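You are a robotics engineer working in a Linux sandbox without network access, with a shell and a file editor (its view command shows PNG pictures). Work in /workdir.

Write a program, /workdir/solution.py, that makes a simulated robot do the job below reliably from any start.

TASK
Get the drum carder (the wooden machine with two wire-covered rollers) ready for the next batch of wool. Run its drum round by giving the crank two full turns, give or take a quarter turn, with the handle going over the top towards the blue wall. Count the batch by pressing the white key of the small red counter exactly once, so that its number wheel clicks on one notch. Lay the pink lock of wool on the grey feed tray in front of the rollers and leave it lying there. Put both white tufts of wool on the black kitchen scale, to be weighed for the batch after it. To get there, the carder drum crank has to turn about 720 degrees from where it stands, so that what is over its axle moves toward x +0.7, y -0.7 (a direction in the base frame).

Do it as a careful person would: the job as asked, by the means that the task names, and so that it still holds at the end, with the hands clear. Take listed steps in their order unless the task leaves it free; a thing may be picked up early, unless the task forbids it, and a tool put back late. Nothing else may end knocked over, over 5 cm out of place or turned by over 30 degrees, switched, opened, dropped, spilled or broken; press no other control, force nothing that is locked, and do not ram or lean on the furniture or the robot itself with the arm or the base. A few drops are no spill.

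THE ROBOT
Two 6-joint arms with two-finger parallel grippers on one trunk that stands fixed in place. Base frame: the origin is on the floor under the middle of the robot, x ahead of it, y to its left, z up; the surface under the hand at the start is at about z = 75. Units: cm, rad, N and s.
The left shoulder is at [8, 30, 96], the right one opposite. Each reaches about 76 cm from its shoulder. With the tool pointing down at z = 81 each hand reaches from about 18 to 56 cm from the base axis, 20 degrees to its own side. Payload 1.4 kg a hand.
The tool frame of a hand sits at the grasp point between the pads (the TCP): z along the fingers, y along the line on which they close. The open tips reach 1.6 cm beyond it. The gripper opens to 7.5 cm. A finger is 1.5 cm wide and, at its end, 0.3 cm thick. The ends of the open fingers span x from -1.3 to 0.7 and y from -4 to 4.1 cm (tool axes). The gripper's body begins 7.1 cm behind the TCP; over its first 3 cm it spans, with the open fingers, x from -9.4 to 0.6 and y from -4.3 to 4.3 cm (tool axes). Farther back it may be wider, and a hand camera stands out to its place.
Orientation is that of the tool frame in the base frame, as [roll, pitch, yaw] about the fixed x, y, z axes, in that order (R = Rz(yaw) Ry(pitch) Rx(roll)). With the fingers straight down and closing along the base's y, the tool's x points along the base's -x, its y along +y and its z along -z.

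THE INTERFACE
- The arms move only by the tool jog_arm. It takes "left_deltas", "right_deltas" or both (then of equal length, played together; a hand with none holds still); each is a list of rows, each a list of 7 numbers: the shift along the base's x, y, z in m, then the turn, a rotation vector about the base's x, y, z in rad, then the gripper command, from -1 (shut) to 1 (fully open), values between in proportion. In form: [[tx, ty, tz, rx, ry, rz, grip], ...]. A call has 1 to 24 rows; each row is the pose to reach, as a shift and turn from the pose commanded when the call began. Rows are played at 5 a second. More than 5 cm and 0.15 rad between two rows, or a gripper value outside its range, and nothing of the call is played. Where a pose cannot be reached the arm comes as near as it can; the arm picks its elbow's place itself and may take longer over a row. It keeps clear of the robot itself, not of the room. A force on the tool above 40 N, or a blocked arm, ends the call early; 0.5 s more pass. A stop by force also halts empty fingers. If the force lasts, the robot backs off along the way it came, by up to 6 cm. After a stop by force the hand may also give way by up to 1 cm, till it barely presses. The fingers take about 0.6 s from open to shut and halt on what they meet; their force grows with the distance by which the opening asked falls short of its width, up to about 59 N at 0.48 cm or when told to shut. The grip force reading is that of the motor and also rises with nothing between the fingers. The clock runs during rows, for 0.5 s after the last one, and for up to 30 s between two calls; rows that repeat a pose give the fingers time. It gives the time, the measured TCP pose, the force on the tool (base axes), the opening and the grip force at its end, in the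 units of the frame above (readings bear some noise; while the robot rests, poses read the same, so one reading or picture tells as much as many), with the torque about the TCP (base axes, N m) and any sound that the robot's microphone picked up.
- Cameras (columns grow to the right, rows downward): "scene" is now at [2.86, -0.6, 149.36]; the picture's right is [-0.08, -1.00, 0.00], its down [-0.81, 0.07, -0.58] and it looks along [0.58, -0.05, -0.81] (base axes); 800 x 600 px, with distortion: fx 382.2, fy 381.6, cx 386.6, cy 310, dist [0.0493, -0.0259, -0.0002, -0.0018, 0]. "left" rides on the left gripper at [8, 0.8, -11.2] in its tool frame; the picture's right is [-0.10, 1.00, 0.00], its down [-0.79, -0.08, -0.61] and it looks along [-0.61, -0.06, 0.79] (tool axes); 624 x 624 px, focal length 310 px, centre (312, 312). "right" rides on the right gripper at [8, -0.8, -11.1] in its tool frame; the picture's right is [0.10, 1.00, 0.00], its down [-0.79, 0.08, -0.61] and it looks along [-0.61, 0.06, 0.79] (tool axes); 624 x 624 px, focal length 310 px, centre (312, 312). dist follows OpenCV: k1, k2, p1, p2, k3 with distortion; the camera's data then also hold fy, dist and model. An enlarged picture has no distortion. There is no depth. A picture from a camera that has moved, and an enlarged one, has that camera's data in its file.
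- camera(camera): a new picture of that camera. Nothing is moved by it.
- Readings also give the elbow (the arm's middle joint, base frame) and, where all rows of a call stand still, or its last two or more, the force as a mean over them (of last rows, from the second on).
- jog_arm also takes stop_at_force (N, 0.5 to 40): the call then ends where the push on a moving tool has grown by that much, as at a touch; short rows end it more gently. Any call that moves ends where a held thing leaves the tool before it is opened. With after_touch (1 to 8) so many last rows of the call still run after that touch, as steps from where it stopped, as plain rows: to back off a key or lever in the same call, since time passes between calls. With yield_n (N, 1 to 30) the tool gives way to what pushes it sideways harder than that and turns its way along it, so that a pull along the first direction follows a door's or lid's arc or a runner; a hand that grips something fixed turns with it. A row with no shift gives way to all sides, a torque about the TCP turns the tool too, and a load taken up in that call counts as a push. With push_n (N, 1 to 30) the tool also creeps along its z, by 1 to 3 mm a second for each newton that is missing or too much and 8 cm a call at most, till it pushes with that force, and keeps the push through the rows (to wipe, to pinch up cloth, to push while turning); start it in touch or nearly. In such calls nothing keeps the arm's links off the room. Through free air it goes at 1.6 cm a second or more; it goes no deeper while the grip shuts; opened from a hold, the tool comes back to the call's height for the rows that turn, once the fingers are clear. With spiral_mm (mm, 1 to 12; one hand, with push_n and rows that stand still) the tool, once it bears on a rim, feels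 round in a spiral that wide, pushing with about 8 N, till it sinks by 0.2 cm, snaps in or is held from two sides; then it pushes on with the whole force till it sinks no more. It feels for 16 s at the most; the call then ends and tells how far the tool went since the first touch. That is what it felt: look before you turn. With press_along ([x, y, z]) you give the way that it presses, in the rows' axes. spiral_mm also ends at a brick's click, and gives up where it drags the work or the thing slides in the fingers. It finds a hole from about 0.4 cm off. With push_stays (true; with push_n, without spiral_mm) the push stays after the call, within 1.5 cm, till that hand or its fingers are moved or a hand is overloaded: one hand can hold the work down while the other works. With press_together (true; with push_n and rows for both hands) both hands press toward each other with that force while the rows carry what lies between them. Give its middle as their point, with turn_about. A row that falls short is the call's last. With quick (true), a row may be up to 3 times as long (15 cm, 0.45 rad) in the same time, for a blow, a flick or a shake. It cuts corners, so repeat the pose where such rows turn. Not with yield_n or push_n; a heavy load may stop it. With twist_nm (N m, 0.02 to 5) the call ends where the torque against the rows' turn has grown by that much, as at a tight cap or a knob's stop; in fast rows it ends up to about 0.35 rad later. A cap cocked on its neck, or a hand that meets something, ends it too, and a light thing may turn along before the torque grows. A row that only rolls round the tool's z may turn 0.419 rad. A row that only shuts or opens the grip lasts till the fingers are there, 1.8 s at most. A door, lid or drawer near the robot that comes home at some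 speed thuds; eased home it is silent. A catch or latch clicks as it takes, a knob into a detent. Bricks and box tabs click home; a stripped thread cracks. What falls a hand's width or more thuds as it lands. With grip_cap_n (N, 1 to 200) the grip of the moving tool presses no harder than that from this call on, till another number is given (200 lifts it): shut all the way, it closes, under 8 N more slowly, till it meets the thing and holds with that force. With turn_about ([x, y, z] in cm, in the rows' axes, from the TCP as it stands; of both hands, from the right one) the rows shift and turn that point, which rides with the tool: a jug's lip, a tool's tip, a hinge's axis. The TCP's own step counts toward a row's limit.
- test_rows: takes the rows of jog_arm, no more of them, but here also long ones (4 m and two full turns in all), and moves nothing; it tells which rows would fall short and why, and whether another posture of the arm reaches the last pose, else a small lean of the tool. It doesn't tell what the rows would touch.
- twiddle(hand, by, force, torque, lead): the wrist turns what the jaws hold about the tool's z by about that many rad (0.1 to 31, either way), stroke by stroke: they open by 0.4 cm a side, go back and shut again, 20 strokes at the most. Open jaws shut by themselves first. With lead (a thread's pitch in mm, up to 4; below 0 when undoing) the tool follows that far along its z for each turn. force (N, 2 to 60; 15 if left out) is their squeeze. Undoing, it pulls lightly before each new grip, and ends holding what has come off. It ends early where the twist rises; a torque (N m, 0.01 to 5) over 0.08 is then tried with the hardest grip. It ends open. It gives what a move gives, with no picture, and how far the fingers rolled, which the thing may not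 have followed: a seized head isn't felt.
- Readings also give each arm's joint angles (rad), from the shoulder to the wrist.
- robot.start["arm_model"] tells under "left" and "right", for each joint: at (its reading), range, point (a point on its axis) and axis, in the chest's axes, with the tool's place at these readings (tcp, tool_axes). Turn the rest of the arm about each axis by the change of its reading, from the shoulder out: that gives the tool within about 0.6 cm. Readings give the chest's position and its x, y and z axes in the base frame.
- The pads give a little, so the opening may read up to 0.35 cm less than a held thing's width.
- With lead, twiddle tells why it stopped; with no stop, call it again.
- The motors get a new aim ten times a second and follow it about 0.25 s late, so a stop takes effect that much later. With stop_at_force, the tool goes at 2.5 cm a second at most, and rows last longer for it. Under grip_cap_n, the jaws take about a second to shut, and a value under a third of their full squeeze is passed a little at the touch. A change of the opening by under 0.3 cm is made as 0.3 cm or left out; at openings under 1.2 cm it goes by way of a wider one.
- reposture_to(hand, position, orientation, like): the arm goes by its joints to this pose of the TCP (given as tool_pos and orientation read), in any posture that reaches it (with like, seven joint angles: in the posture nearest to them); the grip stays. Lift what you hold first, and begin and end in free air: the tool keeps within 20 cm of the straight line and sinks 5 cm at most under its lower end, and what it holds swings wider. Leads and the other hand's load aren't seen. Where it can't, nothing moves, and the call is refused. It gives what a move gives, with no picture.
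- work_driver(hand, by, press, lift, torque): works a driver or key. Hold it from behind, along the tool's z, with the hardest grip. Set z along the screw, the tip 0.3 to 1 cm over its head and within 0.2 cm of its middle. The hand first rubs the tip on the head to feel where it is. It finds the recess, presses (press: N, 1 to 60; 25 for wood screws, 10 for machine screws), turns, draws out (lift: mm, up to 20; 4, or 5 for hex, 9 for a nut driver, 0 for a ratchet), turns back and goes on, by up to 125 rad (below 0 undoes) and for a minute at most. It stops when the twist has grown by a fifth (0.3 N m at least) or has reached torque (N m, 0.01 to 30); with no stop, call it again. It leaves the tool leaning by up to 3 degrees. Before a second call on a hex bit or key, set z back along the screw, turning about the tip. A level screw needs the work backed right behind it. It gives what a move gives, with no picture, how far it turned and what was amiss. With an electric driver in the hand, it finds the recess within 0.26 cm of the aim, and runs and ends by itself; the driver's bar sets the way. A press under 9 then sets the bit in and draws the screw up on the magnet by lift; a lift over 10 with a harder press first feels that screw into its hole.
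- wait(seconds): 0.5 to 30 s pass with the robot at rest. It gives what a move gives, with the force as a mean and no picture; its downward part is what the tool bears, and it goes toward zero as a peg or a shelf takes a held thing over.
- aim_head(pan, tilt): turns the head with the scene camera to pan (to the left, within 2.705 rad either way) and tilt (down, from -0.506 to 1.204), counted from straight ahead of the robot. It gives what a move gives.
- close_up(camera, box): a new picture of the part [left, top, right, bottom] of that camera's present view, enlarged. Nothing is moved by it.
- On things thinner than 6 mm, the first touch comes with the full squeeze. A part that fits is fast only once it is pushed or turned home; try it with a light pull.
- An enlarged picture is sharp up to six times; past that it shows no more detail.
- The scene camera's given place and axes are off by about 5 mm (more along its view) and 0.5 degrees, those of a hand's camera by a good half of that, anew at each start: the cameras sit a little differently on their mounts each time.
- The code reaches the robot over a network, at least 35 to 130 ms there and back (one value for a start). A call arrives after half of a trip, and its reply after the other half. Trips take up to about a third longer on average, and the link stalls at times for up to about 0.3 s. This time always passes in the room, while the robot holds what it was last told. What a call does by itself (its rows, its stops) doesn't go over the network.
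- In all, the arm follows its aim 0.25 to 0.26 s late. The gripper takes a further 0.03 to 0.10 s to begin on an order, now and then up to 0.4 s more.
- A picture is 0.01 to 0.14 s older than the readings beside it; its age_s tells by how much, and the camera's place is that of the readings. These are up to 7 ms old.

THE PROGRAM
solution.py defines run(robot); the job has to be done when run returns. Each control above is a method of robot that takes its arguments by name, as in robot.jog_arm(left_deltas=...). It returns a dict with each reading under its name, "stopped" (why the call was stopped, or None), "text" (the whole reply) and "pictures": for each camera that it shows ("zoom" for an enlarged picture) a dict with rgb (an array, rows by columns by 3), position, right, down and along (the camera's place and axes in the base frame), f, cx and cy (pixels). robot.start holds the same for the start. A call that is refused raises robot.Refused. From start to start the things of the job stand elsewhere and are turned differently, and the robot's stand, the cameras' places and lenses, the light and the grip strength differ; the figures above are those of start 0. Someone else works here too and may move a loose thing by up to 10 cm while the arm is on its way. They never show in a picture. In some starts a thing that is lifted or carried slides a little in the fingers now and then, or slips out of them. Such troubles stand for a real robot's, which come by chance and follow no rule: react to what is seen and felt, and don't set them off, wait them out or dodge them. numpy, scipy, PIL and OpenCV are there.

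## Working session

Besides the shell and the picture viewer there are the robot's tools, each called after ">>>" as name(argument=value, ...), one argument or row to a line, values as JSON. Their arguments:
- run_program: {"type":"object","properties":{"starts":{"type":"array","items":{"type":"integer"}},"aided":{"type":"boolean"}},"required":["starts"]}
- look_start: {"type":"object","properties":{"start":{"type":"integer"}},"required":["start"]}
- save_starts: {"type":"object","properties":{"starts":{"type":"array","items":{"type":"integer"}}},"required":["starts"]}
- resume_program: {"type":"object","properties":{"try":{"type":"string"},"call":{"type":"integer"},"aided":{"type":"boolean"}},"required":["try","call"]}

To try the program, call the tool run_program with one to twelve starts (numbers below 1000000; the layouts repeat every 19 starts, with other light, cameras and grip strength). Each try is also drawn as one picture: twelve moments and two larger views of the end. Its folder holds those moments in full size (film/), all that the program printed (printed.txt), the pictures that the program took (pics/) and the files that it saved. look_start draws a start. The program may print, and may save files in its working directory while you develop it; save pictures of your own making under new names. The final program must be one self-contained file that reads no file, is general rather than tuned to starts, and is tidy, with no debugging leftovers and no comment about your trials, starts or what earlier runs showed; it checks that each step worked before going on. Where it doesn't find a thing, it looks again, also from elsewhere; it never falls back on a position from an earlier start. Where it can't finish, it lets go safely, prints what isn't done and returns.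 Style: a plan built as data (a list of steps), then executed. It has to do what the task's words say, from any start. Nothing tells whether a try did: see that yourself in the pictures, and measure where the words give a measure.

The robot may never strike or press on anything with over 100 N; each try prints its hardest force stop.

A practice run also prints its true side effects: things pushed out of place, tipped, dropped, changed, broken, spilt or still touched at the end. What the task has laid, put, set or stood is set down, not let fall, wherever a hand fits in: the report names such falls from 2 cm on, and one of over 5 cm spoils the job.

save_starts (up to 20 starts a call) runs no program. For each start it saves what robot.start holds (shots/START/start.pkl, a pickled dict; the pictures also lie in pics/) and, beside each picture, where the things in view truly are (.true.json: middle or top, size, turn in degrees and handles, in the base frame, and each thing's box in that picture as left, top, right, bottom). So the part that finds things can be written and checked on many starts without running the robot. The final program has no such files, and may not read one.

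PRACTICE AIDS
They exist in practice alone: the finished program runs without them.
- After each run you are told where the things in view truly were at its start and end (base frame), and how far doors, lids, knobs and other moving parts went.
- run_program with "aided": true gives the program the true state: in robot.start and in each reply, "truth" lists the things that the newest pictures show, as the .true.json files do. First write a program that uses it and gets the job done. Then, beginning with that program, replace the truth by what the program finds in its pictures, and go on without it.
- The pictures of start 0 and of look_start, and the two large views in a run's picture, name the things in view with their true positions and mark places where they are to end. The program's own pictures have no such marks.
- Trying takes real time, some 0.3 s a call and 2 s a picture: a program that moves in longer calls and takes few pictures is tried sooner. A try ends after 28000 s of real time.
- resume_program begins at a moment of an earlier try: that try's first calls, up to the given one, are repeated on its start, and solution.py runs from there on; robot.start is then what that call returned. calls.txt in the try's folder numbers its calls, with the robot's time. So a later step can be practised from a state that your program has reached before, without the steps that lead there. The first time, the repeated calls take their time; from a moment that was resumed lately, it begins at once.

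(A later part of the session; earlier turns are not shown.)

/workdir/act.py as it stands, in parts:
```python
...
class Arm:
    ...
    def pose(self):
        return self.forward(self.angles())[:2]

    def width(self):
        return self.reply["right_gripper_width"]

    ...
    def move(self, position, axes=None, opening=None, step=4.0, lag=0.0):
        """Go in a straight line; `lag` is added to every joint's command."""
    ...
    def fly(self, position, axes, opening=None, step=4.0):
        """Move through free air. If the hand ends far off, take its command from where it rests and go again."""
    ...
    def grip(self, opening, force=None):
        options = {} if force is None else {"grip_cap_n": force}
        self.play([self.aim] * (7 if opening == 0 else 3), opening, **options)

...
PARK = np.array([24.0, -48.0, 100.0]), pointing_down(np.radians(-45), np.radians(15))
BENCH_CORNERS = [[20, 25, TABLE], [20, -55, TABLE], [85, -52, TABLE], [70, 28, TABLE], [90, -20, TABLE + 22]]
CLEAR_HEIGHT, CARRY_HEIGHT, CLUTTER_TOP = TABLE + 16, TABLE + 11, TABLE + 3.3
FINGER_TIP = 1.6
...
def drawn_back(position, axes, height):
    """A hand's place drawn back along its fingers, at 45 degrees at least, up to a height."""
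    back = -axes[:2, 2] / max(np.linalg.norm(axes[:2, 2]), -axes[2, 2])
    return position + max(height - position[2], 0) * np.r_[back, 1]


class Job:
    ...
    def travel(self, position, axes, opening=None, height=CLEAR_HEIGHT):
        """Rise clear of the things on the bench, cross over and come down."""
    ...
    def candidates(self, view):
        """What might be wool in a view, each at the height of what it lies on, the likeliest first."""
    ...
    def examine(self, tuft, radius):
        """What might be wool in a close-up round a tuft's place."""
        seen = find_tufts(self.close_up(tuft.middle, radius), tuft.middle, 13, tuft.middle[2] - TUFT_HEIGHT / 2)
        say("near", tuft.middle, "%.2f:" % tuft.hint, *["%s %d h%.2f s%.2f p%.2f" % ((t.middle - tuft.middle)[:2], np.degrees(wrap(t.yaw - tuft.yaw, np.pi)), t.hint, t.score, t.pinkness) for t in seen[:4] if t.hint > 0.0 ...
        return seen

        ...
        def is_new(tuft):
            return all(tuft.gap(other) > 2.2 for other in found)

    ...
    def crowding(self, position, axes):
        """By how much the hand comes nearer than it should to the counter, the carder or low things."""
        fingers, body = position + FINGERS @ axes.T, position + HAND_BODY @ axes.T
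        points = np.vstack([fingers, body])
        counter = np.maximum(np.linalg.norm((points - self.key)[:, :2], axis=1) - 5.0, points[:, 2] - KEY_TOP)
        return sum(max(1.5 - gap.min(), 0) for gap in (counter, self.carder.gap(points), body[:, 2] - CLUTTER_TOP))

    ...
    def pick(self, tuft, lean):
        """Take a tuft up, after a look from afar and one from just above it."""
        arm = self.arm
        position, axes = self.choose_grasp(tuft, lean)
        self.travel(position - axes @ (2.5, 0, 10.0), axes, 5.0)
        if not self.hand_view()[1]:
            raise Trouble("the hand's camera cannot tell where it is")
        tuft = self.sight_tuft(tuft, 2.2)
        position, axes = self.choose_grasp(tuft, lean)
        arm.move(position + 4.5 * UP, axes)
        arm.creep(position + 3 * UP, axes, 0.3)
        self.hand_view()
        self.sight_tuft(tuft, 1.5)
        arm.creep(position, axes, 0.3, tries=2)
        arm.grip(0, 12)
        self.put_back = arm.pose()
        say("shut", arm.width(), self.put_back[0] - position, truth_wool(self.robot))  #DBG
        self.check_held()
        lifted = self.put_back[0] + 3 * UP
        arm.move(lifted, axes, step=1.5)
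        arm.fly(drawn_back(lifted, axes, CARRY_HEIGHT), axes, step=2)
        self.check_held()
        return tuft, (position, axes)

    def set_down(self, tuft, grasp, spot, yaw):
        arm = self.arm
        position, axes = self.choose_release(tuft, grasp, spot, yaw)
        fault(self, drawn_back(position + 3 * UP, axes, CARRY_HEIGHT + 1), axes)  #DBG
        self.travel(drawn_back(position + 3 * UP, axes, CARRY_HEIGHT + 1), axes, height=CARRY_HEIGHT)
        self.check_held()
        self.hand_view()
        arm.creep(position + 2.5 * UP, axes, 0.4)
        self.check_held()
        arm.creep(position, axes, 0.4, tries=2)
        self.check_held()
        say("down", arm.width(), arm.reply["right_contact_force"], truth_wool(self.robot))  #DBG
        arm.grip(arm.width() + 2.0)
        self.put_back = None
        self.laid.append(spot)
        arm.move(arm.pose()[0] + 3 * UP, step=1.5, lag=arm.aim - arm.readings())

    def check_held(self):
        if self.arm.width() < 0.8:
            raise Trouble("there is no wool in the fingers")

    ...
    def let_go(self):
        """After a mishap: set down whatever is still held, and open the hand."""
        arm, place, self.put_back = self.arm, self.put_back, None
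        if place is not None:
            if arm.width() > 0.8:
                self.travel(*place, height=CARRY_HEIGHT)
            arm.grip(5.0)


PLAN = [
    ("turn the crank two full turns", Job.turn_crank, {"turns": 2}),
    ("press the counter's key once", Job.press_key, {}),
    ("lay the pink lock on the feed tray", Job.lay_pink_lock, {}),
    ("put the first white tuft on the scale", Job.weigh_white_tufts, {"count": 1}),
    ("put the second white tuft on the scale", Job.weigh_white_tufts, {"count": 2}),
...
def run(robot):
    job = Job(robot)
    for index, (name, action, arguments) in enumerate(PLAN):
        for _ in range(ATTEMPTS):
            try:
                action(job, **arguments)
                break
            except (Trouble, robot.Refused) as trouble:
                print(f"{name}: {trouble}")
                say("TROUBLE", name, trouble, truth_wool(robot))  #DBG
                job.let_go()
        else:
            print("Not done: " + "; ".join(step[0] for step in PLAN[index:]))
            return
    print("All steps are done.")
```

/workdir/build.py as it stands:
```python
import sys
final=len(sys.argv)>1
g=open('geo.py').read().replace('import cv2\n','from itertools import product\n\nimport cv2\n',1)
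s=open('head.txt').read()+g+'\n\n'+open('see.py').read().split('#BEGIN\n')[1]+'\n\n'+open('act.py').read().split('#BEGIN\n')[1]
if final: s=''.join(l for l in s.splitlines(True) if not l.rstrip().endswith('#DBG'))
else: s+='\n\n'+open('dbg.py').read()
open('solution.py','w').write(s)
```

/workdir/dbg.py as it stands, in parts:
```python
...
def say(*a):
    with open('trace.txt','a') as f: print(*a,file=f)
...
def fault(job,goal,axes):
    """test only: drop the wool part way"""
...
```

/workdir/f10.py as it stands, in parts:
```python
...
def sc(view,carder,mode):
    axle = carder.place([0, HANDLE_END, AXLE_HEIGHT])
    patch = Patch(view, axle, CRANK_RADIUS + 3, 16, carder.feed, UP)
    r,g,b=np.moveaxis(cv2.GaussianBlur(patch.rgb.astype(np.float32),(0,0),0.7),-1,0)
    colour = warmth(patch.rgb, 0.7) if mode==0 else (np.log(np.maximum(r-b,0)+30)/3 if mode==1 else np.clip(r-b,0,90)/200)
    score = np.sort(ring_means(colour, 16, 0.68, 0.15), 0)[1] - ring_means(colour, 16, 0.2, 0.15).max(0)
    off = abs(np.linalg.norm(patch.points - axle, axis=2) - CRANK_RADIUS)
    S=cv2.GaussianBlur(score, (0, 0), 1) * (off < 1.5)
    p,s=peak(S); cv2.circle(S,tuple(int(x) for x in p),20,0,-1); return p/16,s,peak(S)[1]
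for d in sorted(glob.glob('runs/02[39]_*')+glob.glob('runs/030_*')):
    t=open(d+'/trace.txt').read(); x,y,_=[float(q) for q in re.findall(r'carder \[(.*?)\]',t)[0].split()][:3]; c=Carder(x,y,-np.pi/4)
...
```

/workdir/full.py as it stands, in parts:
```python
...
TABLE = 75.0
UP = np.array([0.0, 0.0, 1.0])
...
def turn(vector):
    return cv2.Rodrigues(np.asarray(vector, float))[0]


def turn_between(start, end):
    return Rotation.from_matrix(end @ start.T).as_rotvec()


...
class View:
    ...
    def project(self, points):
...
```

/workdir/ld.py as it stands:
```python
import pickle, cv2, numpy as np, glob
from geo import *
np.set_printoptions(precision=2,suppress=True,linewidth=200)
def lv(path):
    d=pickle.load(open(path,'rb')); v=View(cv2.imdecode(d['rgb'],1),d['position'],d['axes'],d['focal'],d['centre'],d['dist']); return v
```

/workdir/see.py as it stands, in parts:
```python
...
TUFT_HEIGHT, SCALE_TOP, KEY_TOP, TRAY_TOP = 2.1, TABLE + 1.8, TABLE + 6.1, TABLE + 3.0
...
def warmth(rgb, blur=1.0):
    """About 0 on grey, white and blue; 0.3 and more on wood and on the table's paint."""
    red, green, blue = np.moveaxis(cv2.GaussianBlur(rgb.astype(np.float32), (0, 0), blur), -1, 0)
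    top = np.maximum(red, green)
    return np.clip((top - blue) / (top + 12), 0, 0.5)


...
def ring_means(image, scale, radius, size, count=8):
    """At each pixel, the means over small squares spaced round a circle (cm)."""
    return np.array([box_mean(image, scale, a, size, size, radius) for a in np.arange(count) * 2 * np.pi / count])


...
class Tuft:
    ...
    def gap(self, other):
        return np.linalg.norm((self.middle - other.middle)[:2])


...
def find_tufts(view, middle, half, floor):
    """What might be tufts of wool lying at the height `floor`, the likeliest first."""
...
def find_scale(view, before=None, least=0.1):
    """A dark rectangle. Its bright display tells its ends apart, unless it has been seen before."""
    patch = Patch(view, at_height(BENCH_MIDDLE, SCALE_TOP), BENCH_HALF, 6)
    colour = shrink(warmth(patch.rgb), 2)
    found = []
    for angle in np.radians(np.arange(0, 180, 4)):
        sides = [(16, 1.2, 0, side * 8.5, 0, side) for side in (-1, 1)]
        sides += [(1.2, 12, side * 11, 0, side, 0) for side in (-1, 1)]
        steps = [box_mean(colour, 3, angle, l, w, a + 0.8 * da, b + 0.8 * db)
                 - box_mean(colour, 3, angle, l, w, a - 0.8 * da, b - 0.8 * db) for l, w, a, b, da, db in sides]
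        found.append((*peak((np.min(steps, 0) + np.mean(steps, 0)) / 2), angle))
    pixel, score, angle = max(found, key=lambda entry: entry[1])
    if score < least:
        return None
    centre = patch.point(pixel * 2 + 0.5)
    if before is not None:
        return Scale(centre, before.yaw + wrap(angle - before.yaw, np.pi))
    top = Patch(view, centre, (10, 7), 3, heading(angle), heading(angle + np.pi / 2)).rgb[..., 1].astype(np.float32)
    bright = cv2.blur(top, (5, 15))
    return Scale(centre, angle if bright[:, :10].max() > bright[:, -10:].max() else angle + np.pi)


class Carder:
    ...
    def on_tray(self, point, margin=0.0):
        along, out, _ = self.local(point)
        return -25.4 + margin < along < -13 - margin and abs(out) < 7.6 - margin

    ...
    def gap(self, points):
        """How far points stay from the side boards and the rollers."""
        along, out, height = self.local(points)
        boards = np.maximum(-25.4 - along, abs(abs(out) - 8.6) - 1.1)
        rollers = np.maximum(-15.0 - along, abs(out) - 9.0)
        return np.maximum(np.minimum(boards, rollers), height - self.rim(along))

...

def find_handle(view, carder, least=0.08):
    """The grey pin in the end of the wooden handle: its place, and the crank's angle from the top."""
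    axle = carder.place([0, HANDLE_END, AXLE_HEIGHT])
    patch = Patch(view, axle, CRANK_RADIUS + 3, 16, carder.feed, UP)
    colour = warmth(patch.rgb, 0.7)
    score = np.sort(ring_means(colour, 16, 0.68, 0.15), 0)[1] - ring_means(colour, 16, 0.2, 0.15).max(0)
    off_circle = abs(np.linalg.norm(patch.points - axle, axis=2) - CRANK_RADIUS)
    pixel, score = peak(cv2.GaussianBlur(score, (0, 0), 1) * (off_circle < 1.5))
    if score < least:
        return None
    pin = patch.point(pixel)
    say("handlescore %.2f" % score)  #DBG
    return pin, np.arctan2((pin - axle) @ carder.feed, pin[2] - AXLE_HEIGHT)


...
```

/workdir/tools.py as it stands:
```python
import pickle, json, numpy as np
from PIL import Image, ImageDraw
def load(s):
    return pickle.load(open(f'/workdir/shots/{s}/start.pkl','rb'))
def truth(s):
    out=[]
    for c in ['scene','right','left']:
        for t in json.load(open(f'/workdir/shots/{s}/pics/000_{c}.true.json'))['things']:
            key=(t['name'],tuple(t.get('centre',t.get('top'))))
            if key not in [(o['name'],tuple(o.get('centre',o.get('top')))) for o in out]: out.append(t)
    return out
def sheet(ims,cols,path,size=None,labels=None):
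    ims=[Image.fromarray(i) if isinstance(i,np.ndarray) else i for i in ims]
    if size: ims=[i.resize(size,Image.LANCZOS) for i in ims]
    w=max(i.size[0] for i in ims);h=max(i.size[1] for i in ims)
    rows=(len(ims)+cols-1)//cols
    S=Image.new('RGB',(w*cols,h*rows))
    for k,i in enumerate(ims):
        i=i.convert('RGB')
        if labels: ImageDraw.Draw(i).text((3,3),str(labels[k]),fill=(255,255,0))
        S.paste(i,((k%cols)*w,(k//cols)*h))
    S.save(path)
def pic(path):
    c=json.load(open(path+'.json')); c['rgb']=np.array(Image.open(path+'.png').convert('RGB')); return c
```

```bash
cd /workdir; sed -i 's/^FAULTS=.*/FAULTS=[]/' dbg.py
cat > f11.py <<'E'
import see,sys,glob,re
see.say=lambda *a:None
from see import *
from ld import lv
# all near views at tray height: compare channels
def split_ch(ch):
    def f(rgb):
        x = rgb[...,ch].astype(np.float32) if ch<3 else rgb.astype(np.float32).mean(2)
        level = np.log(cv2.GaussianBlur(x, (0, 0), 0.6) + 25)
        solid = cv2.morphologyEx(level, cv2.MORPH_OPEN, cv2.getStructuringElement(cv2.MORPH_ELLIPSE, (5, 5)))
        return solid, np.clip(level - solid - 0.06, 0, 0.3)
    return f
for d in sys.argv[1:]:
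    lines=[l for l in open(f'runs/{d}/trace.txt')]
    files=sorted(glob.glob(f'runs/{d}/v*_near.pkl'),key=lambda f:int(re.search(r'v(\d+)_',f)[1]))
    ev=[]
    for i,l in enumerate(lines):
        if l.startswith('near'): ev.append(l)
    # match by projecting
    n=0
    k=len(files)-len(ev)
    print(d,len(files),len(ev))
    fi=0
    for l in ev:
        m=re.match(r'near \[(.*?)\] ([\d.]+):(.*)',l); p=np.array([float(x) for x in m[1].split()])
        while fi<len(files):
            v=lv(files[fi]); fi+=1
            px=v.project(p); sz=np.array(v.rgb.shape[1::-1])
            if np.all(abs(px/sz-0.5)<0.3): break
        else: break
        if abs(p[2]-79)>0.3: continue
        out=[]
        for ch in (2,0,3):
            see.split_fibres=split_ch(ch)
            T=[t for t in find_tufts(v,p,13,TRAY_TOP) if np.linalg.norm((t.middle-p)[:2])<2.2]
            t=max(T,key=lambda t:t.score) if T else None
            out.append('-' if t is None else 'h%.2f s%.2f p%.2f'%(t.hint,t.score,t.pinkness))
        print(files[fi-1][-14:],p,m[2],' | '.join(out))
E
(timeout 550 python f11.py 030_start42 029_start40 > a.txt &  timeout 550 python f11.py 030_start44 029_start41 029_start24 > b.txt; wait); cat a.txt b.txt
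```

```text
030_start42 175 170
2/v29_near.pkl [ 65.1 -11.9  79. ] 0.03 h0.00 s0.00 p0.05 | h0.00 s0.00 p0.07 | h0.00 s0.00 p0.05
2/v44_near.pkl [59.6 -3.4 79. ] 0.30 h0.26 s0.21 p0.30 | h0.26 s0.22 p0.30 | h0.23 s0.22 p0.30
2/v46_near.pkl [59.2 -3.3 79. ] 0.23 h0.24 s0.24 p0.30 | h0.29 s0.17 p0.30 | h0.26 s0.24 p0.30
2/v48_near.pkl [59.6 -3.2 79. ] 0.25 h0.25 s0.25 p0.29 | h0.27 s0.23 p0.30 | h0.25 s0.24 p0.30
2/v53_near.pkl [65.6 -3.9 79. ] 0.15 h0.05 s0.03 p0.29 | h0.02 s0.01 p0.29 | h0.03 s0.01 p0.29
2/v58_near.pkl [67.1 -8.1 79. ] 0.04 h0.00 s0.00 p0.05 | - | h0.01 s0.00 p0.07
2/v60_near.pkl [71.6 -3.1 79. ] 0.02 h0.00 s0.00 p0.07 | h0.00 s0.00 p0.16 | h0.00 s0.00 p0.07
2/v64_near.pkl [65.9 -3.9 79. ] 0.11 h0.08 s0.04 p0.29 | h0.02 s0.01 p0.29 | h0.03 s0.02 p0.29
2/v69_near.pkl [72.6 -6.9 79. ] 0.03 h0.05 s0.01 p0.12 | h0.02 s0.00 p0.09 | h0.03 s0.01 p0.12
2/v75_near.pkl [65.9 -3.9 79. ] 0.09 h0.03 s0.03 p0.29 | h0.02 s0.01 p0.29 | h0.04 s0.02 p0.29
2/v84_near.pkl [66.9 -3.6 79. ] 0.06 h0.25 s0.23 p0.28 | h0.07 s0.06 p0.28 | h0.13 s0.12 p0.28
2/v85_near.pkl [71.9 -4.6 79. ] 0.01 h0.06 s0.05 p0.08 | h0.02 s0.01 p0.20 | h0.04 s0.02 p0.08
2/v90_near.pkl [65.4 -4.1 79. ] 0.13 h0.07 s0.03 p0.29 | h0.03 s0.01 p0.29 | h0.03 s0.02 p0.29
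2/v94_near.pkl [64.6 -8.6 79. ] 0.03 h0.00 s0.00 p0.05 | - | h0.00 s0.00 p0.18
2/v95_near.pkl [71.1 -4.9 79. ] 0.03 h0.00 s0.00 p0.07 | - | -
/v101_near.pkl [65.6 -4.1 79. ] 0.08 h0.07 s0.05 p0.29 | h0.03 s0.01 p0.29 | h0.04 s0.03 p0.29
/v113_near.pkl [66.4 -3.6 79. ] 0.06 h0.05 s0.03 p0.29 | h0.01 s0.01 p0.29 | h0.03 s0.01 p0.29
/v118_near.pkl [71.1 -7.1 79. ] 0.01 h0.01 s0.00 p0.08 | h0.00 s0.00 p0.08 | h0.01 s0.00 p0.08
/v122_near.pkl [66.6 -3.9 79. ] 0.18 h0.24 s0.20 p0.29 | - | h0.15 s0.10 p0.29
/v138_near.pkl [73.1 -3.9 79. ] 0.01 h0.00 s0.00 p0.07 | - | h0.01 s0.00 p0.10
/v163_near.pkl [66.5 -4.  79. ] 0.25 h0.25 s0.20 p0.28 | - | h0.13 s0.09 p0.28
/v183_near.pkl [65.4 -4.1 79. ] 0.11 h0.12 s0.06 p0.30 | h0.05 s0.04 p0.30 | h0.08 s0.06 p0.30
029_start40 118 112
0/v24_near.pkl [62.7 -4.2 79. ] 0.13 h0.15 s0.14 p0.22 | h0.11 s0.09 p0.22 | h0.14 s0.12 p0.22
0/v32_near.pkl [62.2 -4.5 79. ] 0.17 h0.15 s0.14 p0.22 | h0.09 s0.07 p0.22 | h0.12 s0.10 p0.22
0/v40_near.pkl [62.4 -4.7 79. ] 0.25 h0.15 s0.14 p0.22 | h0.11 s0.07 p0.22 | h0.15 s0.14 p0.22
0/v47_near.pkl [68.9 -6.2 79. ] 0.01 - | - | -
0/v59_near.pkl [62.7 -4.5 79. ] 0.05 h0.30 s0.30 p0.26 | h0.15 s0.14 p0.27 | h0.28 s0.26 p0.27
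0/v63_near.pkl [62.4 -4.5 79. ] 0.21 h0.19 s0.19 p0.22 | h0.12 s0.11 p0.22 | h0.16 s0.15 p0.22
0/v76_near.pkl [62.4 -4.5 79. ] 0.21 h0.18 s0.18 p0.22 | h0.12 s0.10 p0.22 | h0.16 s0.15 p0.22
0/v81_near.pkl [62.4 -4.5 79. ] 0.21 h0.19 s0.19 p0.22 | h0.12 s0.10 p0.22 | h0.16 s0.15 p0.22
0/v92_near.pkl [62.4 -4.5 79. ] 0.20 h0.19 s0.19 p0.22 | h0.12 s0.10 p0.22 | h0.16 s0.15 p0.22
/v101_near.pkl [62.4 -4.5 79. ] 0.20 h0.19 s0.19 p0.22 | h0.12 s0.11 p0.22 | h0.16 s0.15 p0.22
/v111_near.pkl [62.2 -4.5 79. ] 0.16 h0.17 s0.16 p0.22 | h0.10 s0.09 p0.22 | h0.13 s0.11 p0.22
/v122_near.pkl [62.4 -4.7 79. ] 0.25 h0.18 s0.16 p0.22 | h0.14 s0.13 p0.23 | h0.17 s0.17 p0.23
/v138_near.pkl [62.7 -4.5 79. ] 0.06 h0.30 s0.30 p0.26 | h0.16 s0.11 p0.26 | h0.26 s0.26 p0.26
/v143_near.pkl [62.4 -4.5 79. ] 0.17 h0.15 s0.14 p0.21 | h0.10 s0.08 p0.22 | h0.14 s0.12 p0.22
/v146_near.pkl [ 64.2 -10.5  79. ] 0.02 h0.00 s0.00 p-0.04 | h0.00 s0.00 p0.07 | h0.00 s0.00 p-0.04
030_start44 47 45
4/v33_near.pkl [61.3 -5.5 79. ] 0.25 h0.18 s0.10 p0.24 | h0.07 s0.02 p0.24 | h0.14 s0.06 p0.25
4/v36_near.pkl [61.3 -5.5 79. ] 0.25 h0.18 s0.10 p0.24 | h0.07 s0.02 p0.24 | h0.14 s0.06 p0.25
4/v44_near.pkl [61.3 -5.5 79. ] 0.25 h0.17 s0.10 p0.24 | h0.07 s0.02 p0.24 | h0.13 s0.06 p0.25
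4/v53_near.pkl [61.3 -5.5 79. ] 0.25 h0.17 s0.10 p0.24 | h0.07 s0.02 p0.24 | h0.13 s0.06 p0.25
4/v56_near.pkl [61.3 -5.5 79. ] 0.25 h0.17 s0.10 p0.24 | h0.06 s0.02 p0.24 | h0.13 s0.06 p0.25
4/v64_near.pkl [61.3 -5.5 79. ] 0.25 h0.17 s0.10 p0.24 | h0.07 s0.02 p0.24 | h0.13 s0.06 p0.25
4/v73_near.pkl [61.3 -5.5 79. ] 0.25 h0.17 s0.10 p0.24 | h0.07 s0.02 p0.24 | h0.13 s0.06 p0.25
4/v76_near.pkl [61.3 -5.5 79. ] 0.25 h0.17 s0.10 p0.24 | h0.07 s0.02 p0.24 | h0.13 s0.06 p0.25
4/v79_near.pkl [61.3 -5.5 79. ] 0.25 h0.17 s0.10 p0.24 | h0.07 s0.02 p0.24 | h0.13 s0.06 p0.25
029_start41 127 123
1/v22_near.pkl [64.8 -5.3 79. ] 0.29 h0.21 s0.18 p0.30 | h0.27 s0.23 p0.30 | h0.24 s0.21 p0.30
1/v27_near.pkl [ 65.6 -11.3  79. ] 0.02 h0.00 s0.00 p0.05 | h0.03 s0.00 p0.08 | h0.00 s0.00 p0.05
1/v33_near.pkl [65.3 -5.3 79. ] 0.22 h0.20 s0.18 p0.30 | h0.25 s0.22 p0.30 | h0.23 s0.21 p0.30
1/v41_near.pkl [64.8 -5.3 79. ] 0.24 h0.20 s0.17 p0.30 | h0.28 s0.21 p0.30 | h0.23 s0.17 p0.30
1/v51_near.pkl [65.1 -5.1 79. ] 0.27 h0.29 s0.29 p0.30 | h0.33 s0.33 p0.30 | h0.31 s0.31 p0.30
1/v58_near.pkl [65.1 -5.3 79. ] 0.31 h0.21 s0.17 p0.30 | h0.28 s0.22 p0.30 | h0.24 s0.19 p0.30
1/v63_near.pkl [ 65.6 -11.3  79. ] 0.03 h0.00 s0.00 p0.05 | h0.03 s0.00 p0.08 | h0.02 s0.00 p0.08
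1/v74_near.pkl [65.1 -5.3 79. ] 0.29 h0.21 s0.17 p0.30 | h0.28 s0.23 p0.30 | h0.24 s0.20 p0.30
1/v79_near.pkl [ 65.1 -11.8  79. ] 0.02 h0.00 s0.00 p0.04 | h0.03 s0.00 p0.08 | h0.00 s0.00 p0.05
1/v84_near.pkl [65.1 -5.3 79. ] 0.29 h0.21 s0.17 p0.30 | h0.28 s0.22 p0.30 | h0.24 s0.20 p0.30
1/v89_near.pkl [ 65.1 -11.8  79. ] 0.02 h0.00 s0.00 p0.04 | h0.03 s0.00 p0.08 | h0.00 s0.00 p0.05
/v100_near.pkl [65.1 -5.3 79. ] 0.29 h0.22 s0.18 p0.30 | h0.28 s0.24 p0.30 | h0.24 s0.20 p0.30
/v110_near.pkl [65.1 -5.3 79. ] 0.29 h0.21 s0.18 p0.30 | h0.28 s0.23 p0.30 | h0.24 s0.20 p0.30
/v121_near.pkl [65.1 -5.6 79. ] 0.23 h0.21 s0.19 p0.30 | h0.26 s0.19 p0.30 | h0.24 s0.20 p0.30
/v132_near.pkl [64.8 -5.3 79. ] 0.26 h0.19 s0.18 p0.30 | h0.28 s0.22 p0.30 | h0.23 s0.21 p0.30
/v142_near.pkl [65.3 -5.1 79. ] 0.21 h0.27 s0.27 p0.31 | h0.32 s0.32 p0.30 | h0.28 s0.28 p0.30
/v148_near.pkl [65.3 -5.1 79. ] 0.28 h0.20 s0.19 p0.30 | h0.24 s0.20 p0.30 | h0.22 s0.20 p0.30
/v153_near.pkl [ 65.8 -11.6  79. ] 0.05 h0.00 s0.00 p0.04 | h0.03 s0.00 p0.08 | h0.00 s0.00 p0.04
029_start24 34 32
4/v24_near.pkl [63.9 -5.3 79. ] 0.19 h0.31 s0.31 p0.23 | h0.25 s0.22 p0.23 | h0.27 s0.27 p0.22
4/v27_near.pkl [63.9 -5.3 79. ] 0.19 h0.31 s0.31 p0.23 | h0.23 s0.19 p0.22 | h0.27 s0.27 p0.22
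4/v36_near.pkl [63.9 -5.3 79. ] 0.18 h0.31 s0.31 p0.23 | h0.23 s0.19 p0.22 | h0.28 s0.27 p0.21
4/v39_near.pkl [63.9 -5.3 79. ] 0.18 h0.31 s0.31 p0.23 | h0.23 s0.19 p0.22 | h0.28 s0.27 p0.21
4/v48_near.pkl [63.9 -5.3 79. ] 0.18 h0.31 s0.31 p0.23 | h0.23 s0.19 p0.22 | h0.27 s0.27 p0.22
4/v51_near.pkl [63.9 -5.3 79. ] 0.18 h0.31 s0.31 p0.23 | h0.23 s0.19 p0.22 | h0.28 s0.27 p0.21
4/v54_near.pkl [63.9 -5.3 79. ] 0.18 h0.31 s0.31 p0.23 | h0.23 s0.19 p0.22 | h0.28 s0.27 p0.21
```

```bash
cd /workdir; python - <<'E'
from ld import lv
from tools import sheet
fs=['030_start42/v53','030_start42/v64','030_start42/v84','030_start42/v183','030_start44/v33','029_start40/v24']
sheet([lv(f'runs/{f}_near.pkl').rgb for f in fs],3,'o.png',size=(500,500),labels=fs)
E
```

```text
(no output)
```

View /workdir/o.png

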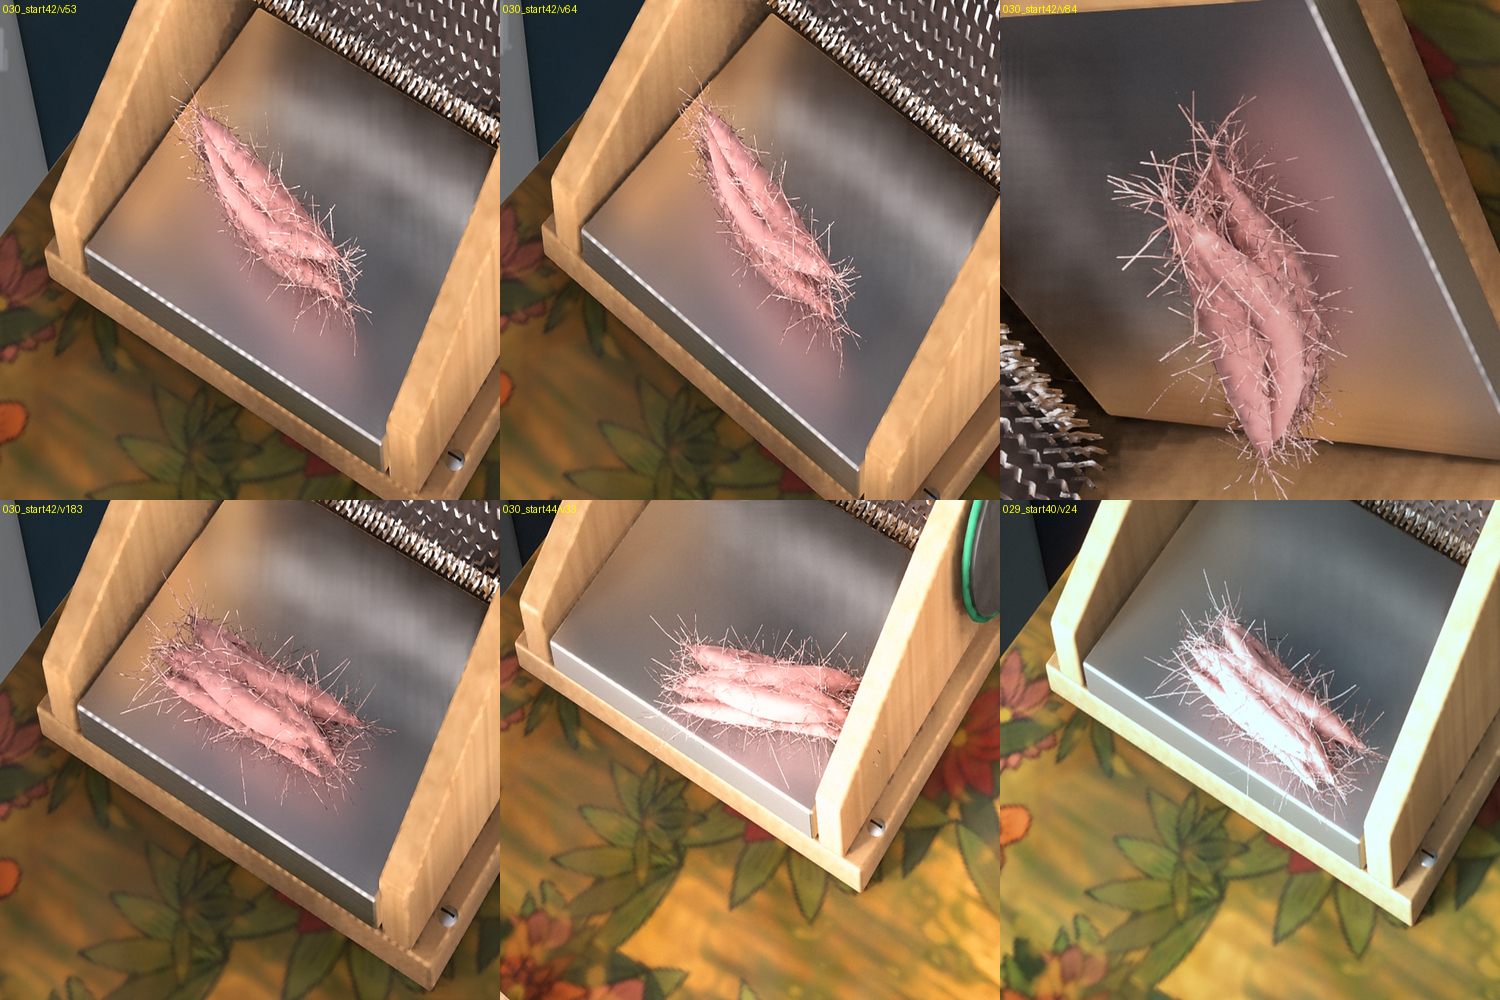

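```bash
cd /workdir; python - <<'E'
s=open('f10.py').read()
s=s.replace("(np.log(np.maximum(r-b,0)+30)/3 if mode==1 else np.clip(r-b,0,90)/200)","warmth(patch.rgb,0.7)+(np.log(np.maximum(r-b,0)+30)/3 if mode==1 else np.clip(r-b,0,90)/200)")
s=s.replace("glob.glob('runs/02[39]_*')","glob.glob('runs/02[3-9]_*')")
open('f12.py','w').write(s)
E
timeout 500 python f12.py 2>&1 | tail -40
```

```text
023_start20 3 min true [0.37 0.66 0.6 ] max false [0.06 0.11 0.09] diff [0.06 0.06]
023_start22 3 min true [0.38 0.68 0.6 ] max false [0.08 0.13 0.14] diff [0.   0.06]
023_start24 3 min true [0.38 0.63 0.6 ] max false [0.07 0.15 0.16] diff [0. 0.]
023_start25 3 min true [0.32 0.56 0.48] max false [0.07 0.15 0.13] diff [0.06 0.06]
023_start26 3 min true [0.36 0.58 0.55] max false [0.05 0.11 0.1 ] diff [0. 0.]
023_start27 3 min true [0.24 0.52 0.56] max false [0.06 0.12 0.1 ] diff [0. 0.]
023_start28 3 min true [0.39 0.69 0.63] max false [0.1  0.15 0.14] diff [0. 0.]
023_start31 3 min true [0.38 0.7  0.65] max false [0.05 0.11 0.11] diff [0.06 0.06]
Traceback (most recent call last):
  File "/workdir/f12.py", line 15, in <module>
    t=open(d+'/trace.txt').read(); x,y,_=[float(q) for q in re.findall(r'carder \[(.*?)\]',t)[0].split()][:3]; c=Carder(x,y,-np.pi/4)
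      ~~~~^^^^^^^^^^^^^^^^
FileNotFoundError: [Errno 2] No such file or directory: 'runs/024_start24/trace.txt'
```

```bash
cd /workdir; sed -i "s#glob.glob('runs/02\[3-9\]_\*')#glob.glob('runs/029_*')#" f12.py; timeout 500 python f12.py 2>&1 | tail -40
```

```text
029_start24 3 min true [0.38 0.64 0.6 ] max false [0.08 0.23 0.2 ] diff [0. 0.]
029_start26 3 min true [0.34 0.55 0.51] max false [0.05 0.12 0.12] diff [0. 0.]
029_start40 5 min true [0.31 0.51 0.49] max false [0.06 0.09 0.11] diff [0. 0.]
029_start41 3 min true [0.4  0.73 0.67] max false [0.06 0.14 0.15] diff [0. 0.]
030_start42 6 min true [0.07 0.26 0.31] max false [0.04 0.09 0.09] diff [0.09 0.09]
030_start43 3 min true [0.42 0.72 0.64] max false [0.07 0.16 0.16] diff [0. 0.]
030_start44 5 min true [0.35 0.69 0.66] max false [0.08 0.18 0.19] diff [0.06 0.06]
030_start45 3 min true [0.23 0.5  0.53] max false [0.03 0.11 0.15] diff [0.06 0.  ]
030_start46 3 min true [0.36 0.66 0.59] max false [0.05 0.12 0.11] diff [0.   0.06]
```

```bash
cd /workdir; cp act.py tmp/act_030.py; cp see.py tmp/see_030.py; python - <<'E'
def sub(f,a,b):
    s=open(f).read(); assert s.count(a)==1,(f,a,s.count(a)); open(f,'w').write(s.replace(a,b))
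sub('see.py','''def find_handle(view, carder, least=0.08):''','''def find_handle(view, carder, least=0.21):''')
sub('see.py','''    colour = warmth(patch.rgb, 0.7)
    score = np.sort(ring_means(colour, 16, 0.68, 0.15), 0)[1] - ring_means(colour, 16, 0.2, 0.15).max(0)
''','''    red, _, blue = np.moveaxis(cv2.GaussianBlur(patch.rgb.astype(np.float32), (0, 0), 0.7), -1, 0)
    wood = warmth(patch.rgb, 0.7) + np.clip(red - blue, 0, 90) / 200
    score = np.sort(ring_means(wood, 16, 0.68, 0.15), 0)[1] - ring_means(wood, 16, 0.2, 0.15).max(0)
''')
sub('act.py','''        found = []
        for candidate in self.candidates(view)[:10]:
            if len(found) < 3 and is_new(candidate):
                least = 0.06 if self.carder.on_tray(candidate.middle) else 0.16
                found += [tuft for tuft in self.examine(candidate, 7.5)
                          if tuft.score > least and tuft.gap(candidate) < 2.2 and is_new(tuft)][:1]
''','''        def is_wool(tuft, on_tray):
            """The shiny tray mirrors the wool, which then hardly stands out; there its tint has to help."""
            only_pink = tuft.pinkness > 0.18 > max((other.pinkness for other in found), default=0)
            return tuft.score > ((0.02 if only_pink else 0.06) if on_tray else 0.16)

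        found = []
        for candidate in self.candidates(view)[:10]:
            if len(found) < 3 and is_new(candidate):
                found += [tuft for tuft in self.examine(candidate, 7.5) if tuft.gap(candidate) < 2.2
                          and is_new(tuft) and is_wool(tuft, self.carder.on_tray(candidate.middle))][:1]
''')
sub('act.py','''        self.check_held()
        lifted = self.put_back[0] + 3 * UP
        arm.move(lifted, axes, step=1.5)
        arm.fly(drawn_back(lifted, axes, CARRY_HEIGHT), axes, step=2)
        self.check_held()
        return tuft, (position, axes)
''','''        self.check_held()
        arm.move(self.put_back[0] + 3 * UP, axes, step=1.5)
        self.check_held()
        return tuft, (position, axes)

    def carry(self, position, axes):
        """Cross over to above a place, as low as the things on the way allow."""
        here, facing = self.arm.pose()
        swing = turn_between(facing, axes)
        for height in CARRY_HEIGHTS:
            start, end = drawn_back(here, facing, height), drawn_back(position + 3 * UP, axes, height)
            if not any(self.crowding(start + share * (end - start) - 2 * UP, turn(share * swing) @ facing)
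                       for share in np.linspace(0, 1, 15)):
                break
        say("carry", height - TABLE)  #DBG
        self.arm.fly(start, facing, step=2)
        self.check_held()
        fault(self, end, axes)  #DBG
        self.arm.fly(end, axes)
        self.check_held()
''')
sub('act.py','''        fault(self, drawn_back(position + 3 * UP, axes, CARRY_HEIGHT + 1), axes)  #DBG
        self.travel(drawn_back(position + 3 * UP, axes, CARRY_HEIGHT + 1), axes, height=CARRY_HEIGHT)
        self.check_held()
''','''        self.carry(position, axes)
''')
sub('act.py','''CLEAR_HEIGHT, CARRY_HEIGHT, CLUTTER_TOP = TABLE + 16, TABLE + 11, TABLE + 3.3''','''CLEAR_HEIGHT, CARRY_HEIGHTS, CLUTTER_TOP = TABLE + 16, TABLE + np.array([8.5, 9.7, 11.0, 12.0]), TABLE + 3.3''')
sub('act.py','''        """After a mishap: set down whatever is still held, and open the hand."""
        arm, place, self.put_back = self.arm, self.put_back, None
        if place is not None:
            if arm.width() > 0.8:
                self.travel(*place, height=CARRY_HEIGHT)
            arm.grip(5.0)
''','''        """After a mishap: set down whatever is still held where it came from, and open the hand."""
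        if self.put_back is not None:
            if self.arm.width() > 0.8:
                self.travel(*self.put_back, height=CARRY_HEIGHTS[-1])
            self.arm.grip(5.0)
            self.put_back = None
''')
sub('act.py','''            try:
                action(job, **arguments)''','''            try:
                job.let_go()
                action(job, **arguments)''')
sub('act.py','''                job.let_go()
        else:
            print("Not done: " + "; ".join(step[0] for step in PLAN[index:]))
            return
''','''        else:
            print("Not done: " + "; ".join(step[0] for step in PLAN[index:]))
            with suppress(Trouble, robot.Refused):
                job.let_go()
                job.travel(*PARK)
            return
''')
sub('build.py',"'from itertools import product","'from contextlib import suppress\\nfrom itertools import product")
E
grep -n CARRY_HEIGHT act.py; python build.py; python -c "import solution"
```

```text
264:CLEAR_HEIGHT, CARRY_HEIGHTS, CLUTTER_TOP = TABLE + 16, TABLE + np.array([8.5, 9.7, 11.0, 12.0]), TABLE + 3.3
558:        for height in CARRY_HEIGHTS:
641:                self.travel(*self.put_back, height=CARRY_HEIGHTS[-1])
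```

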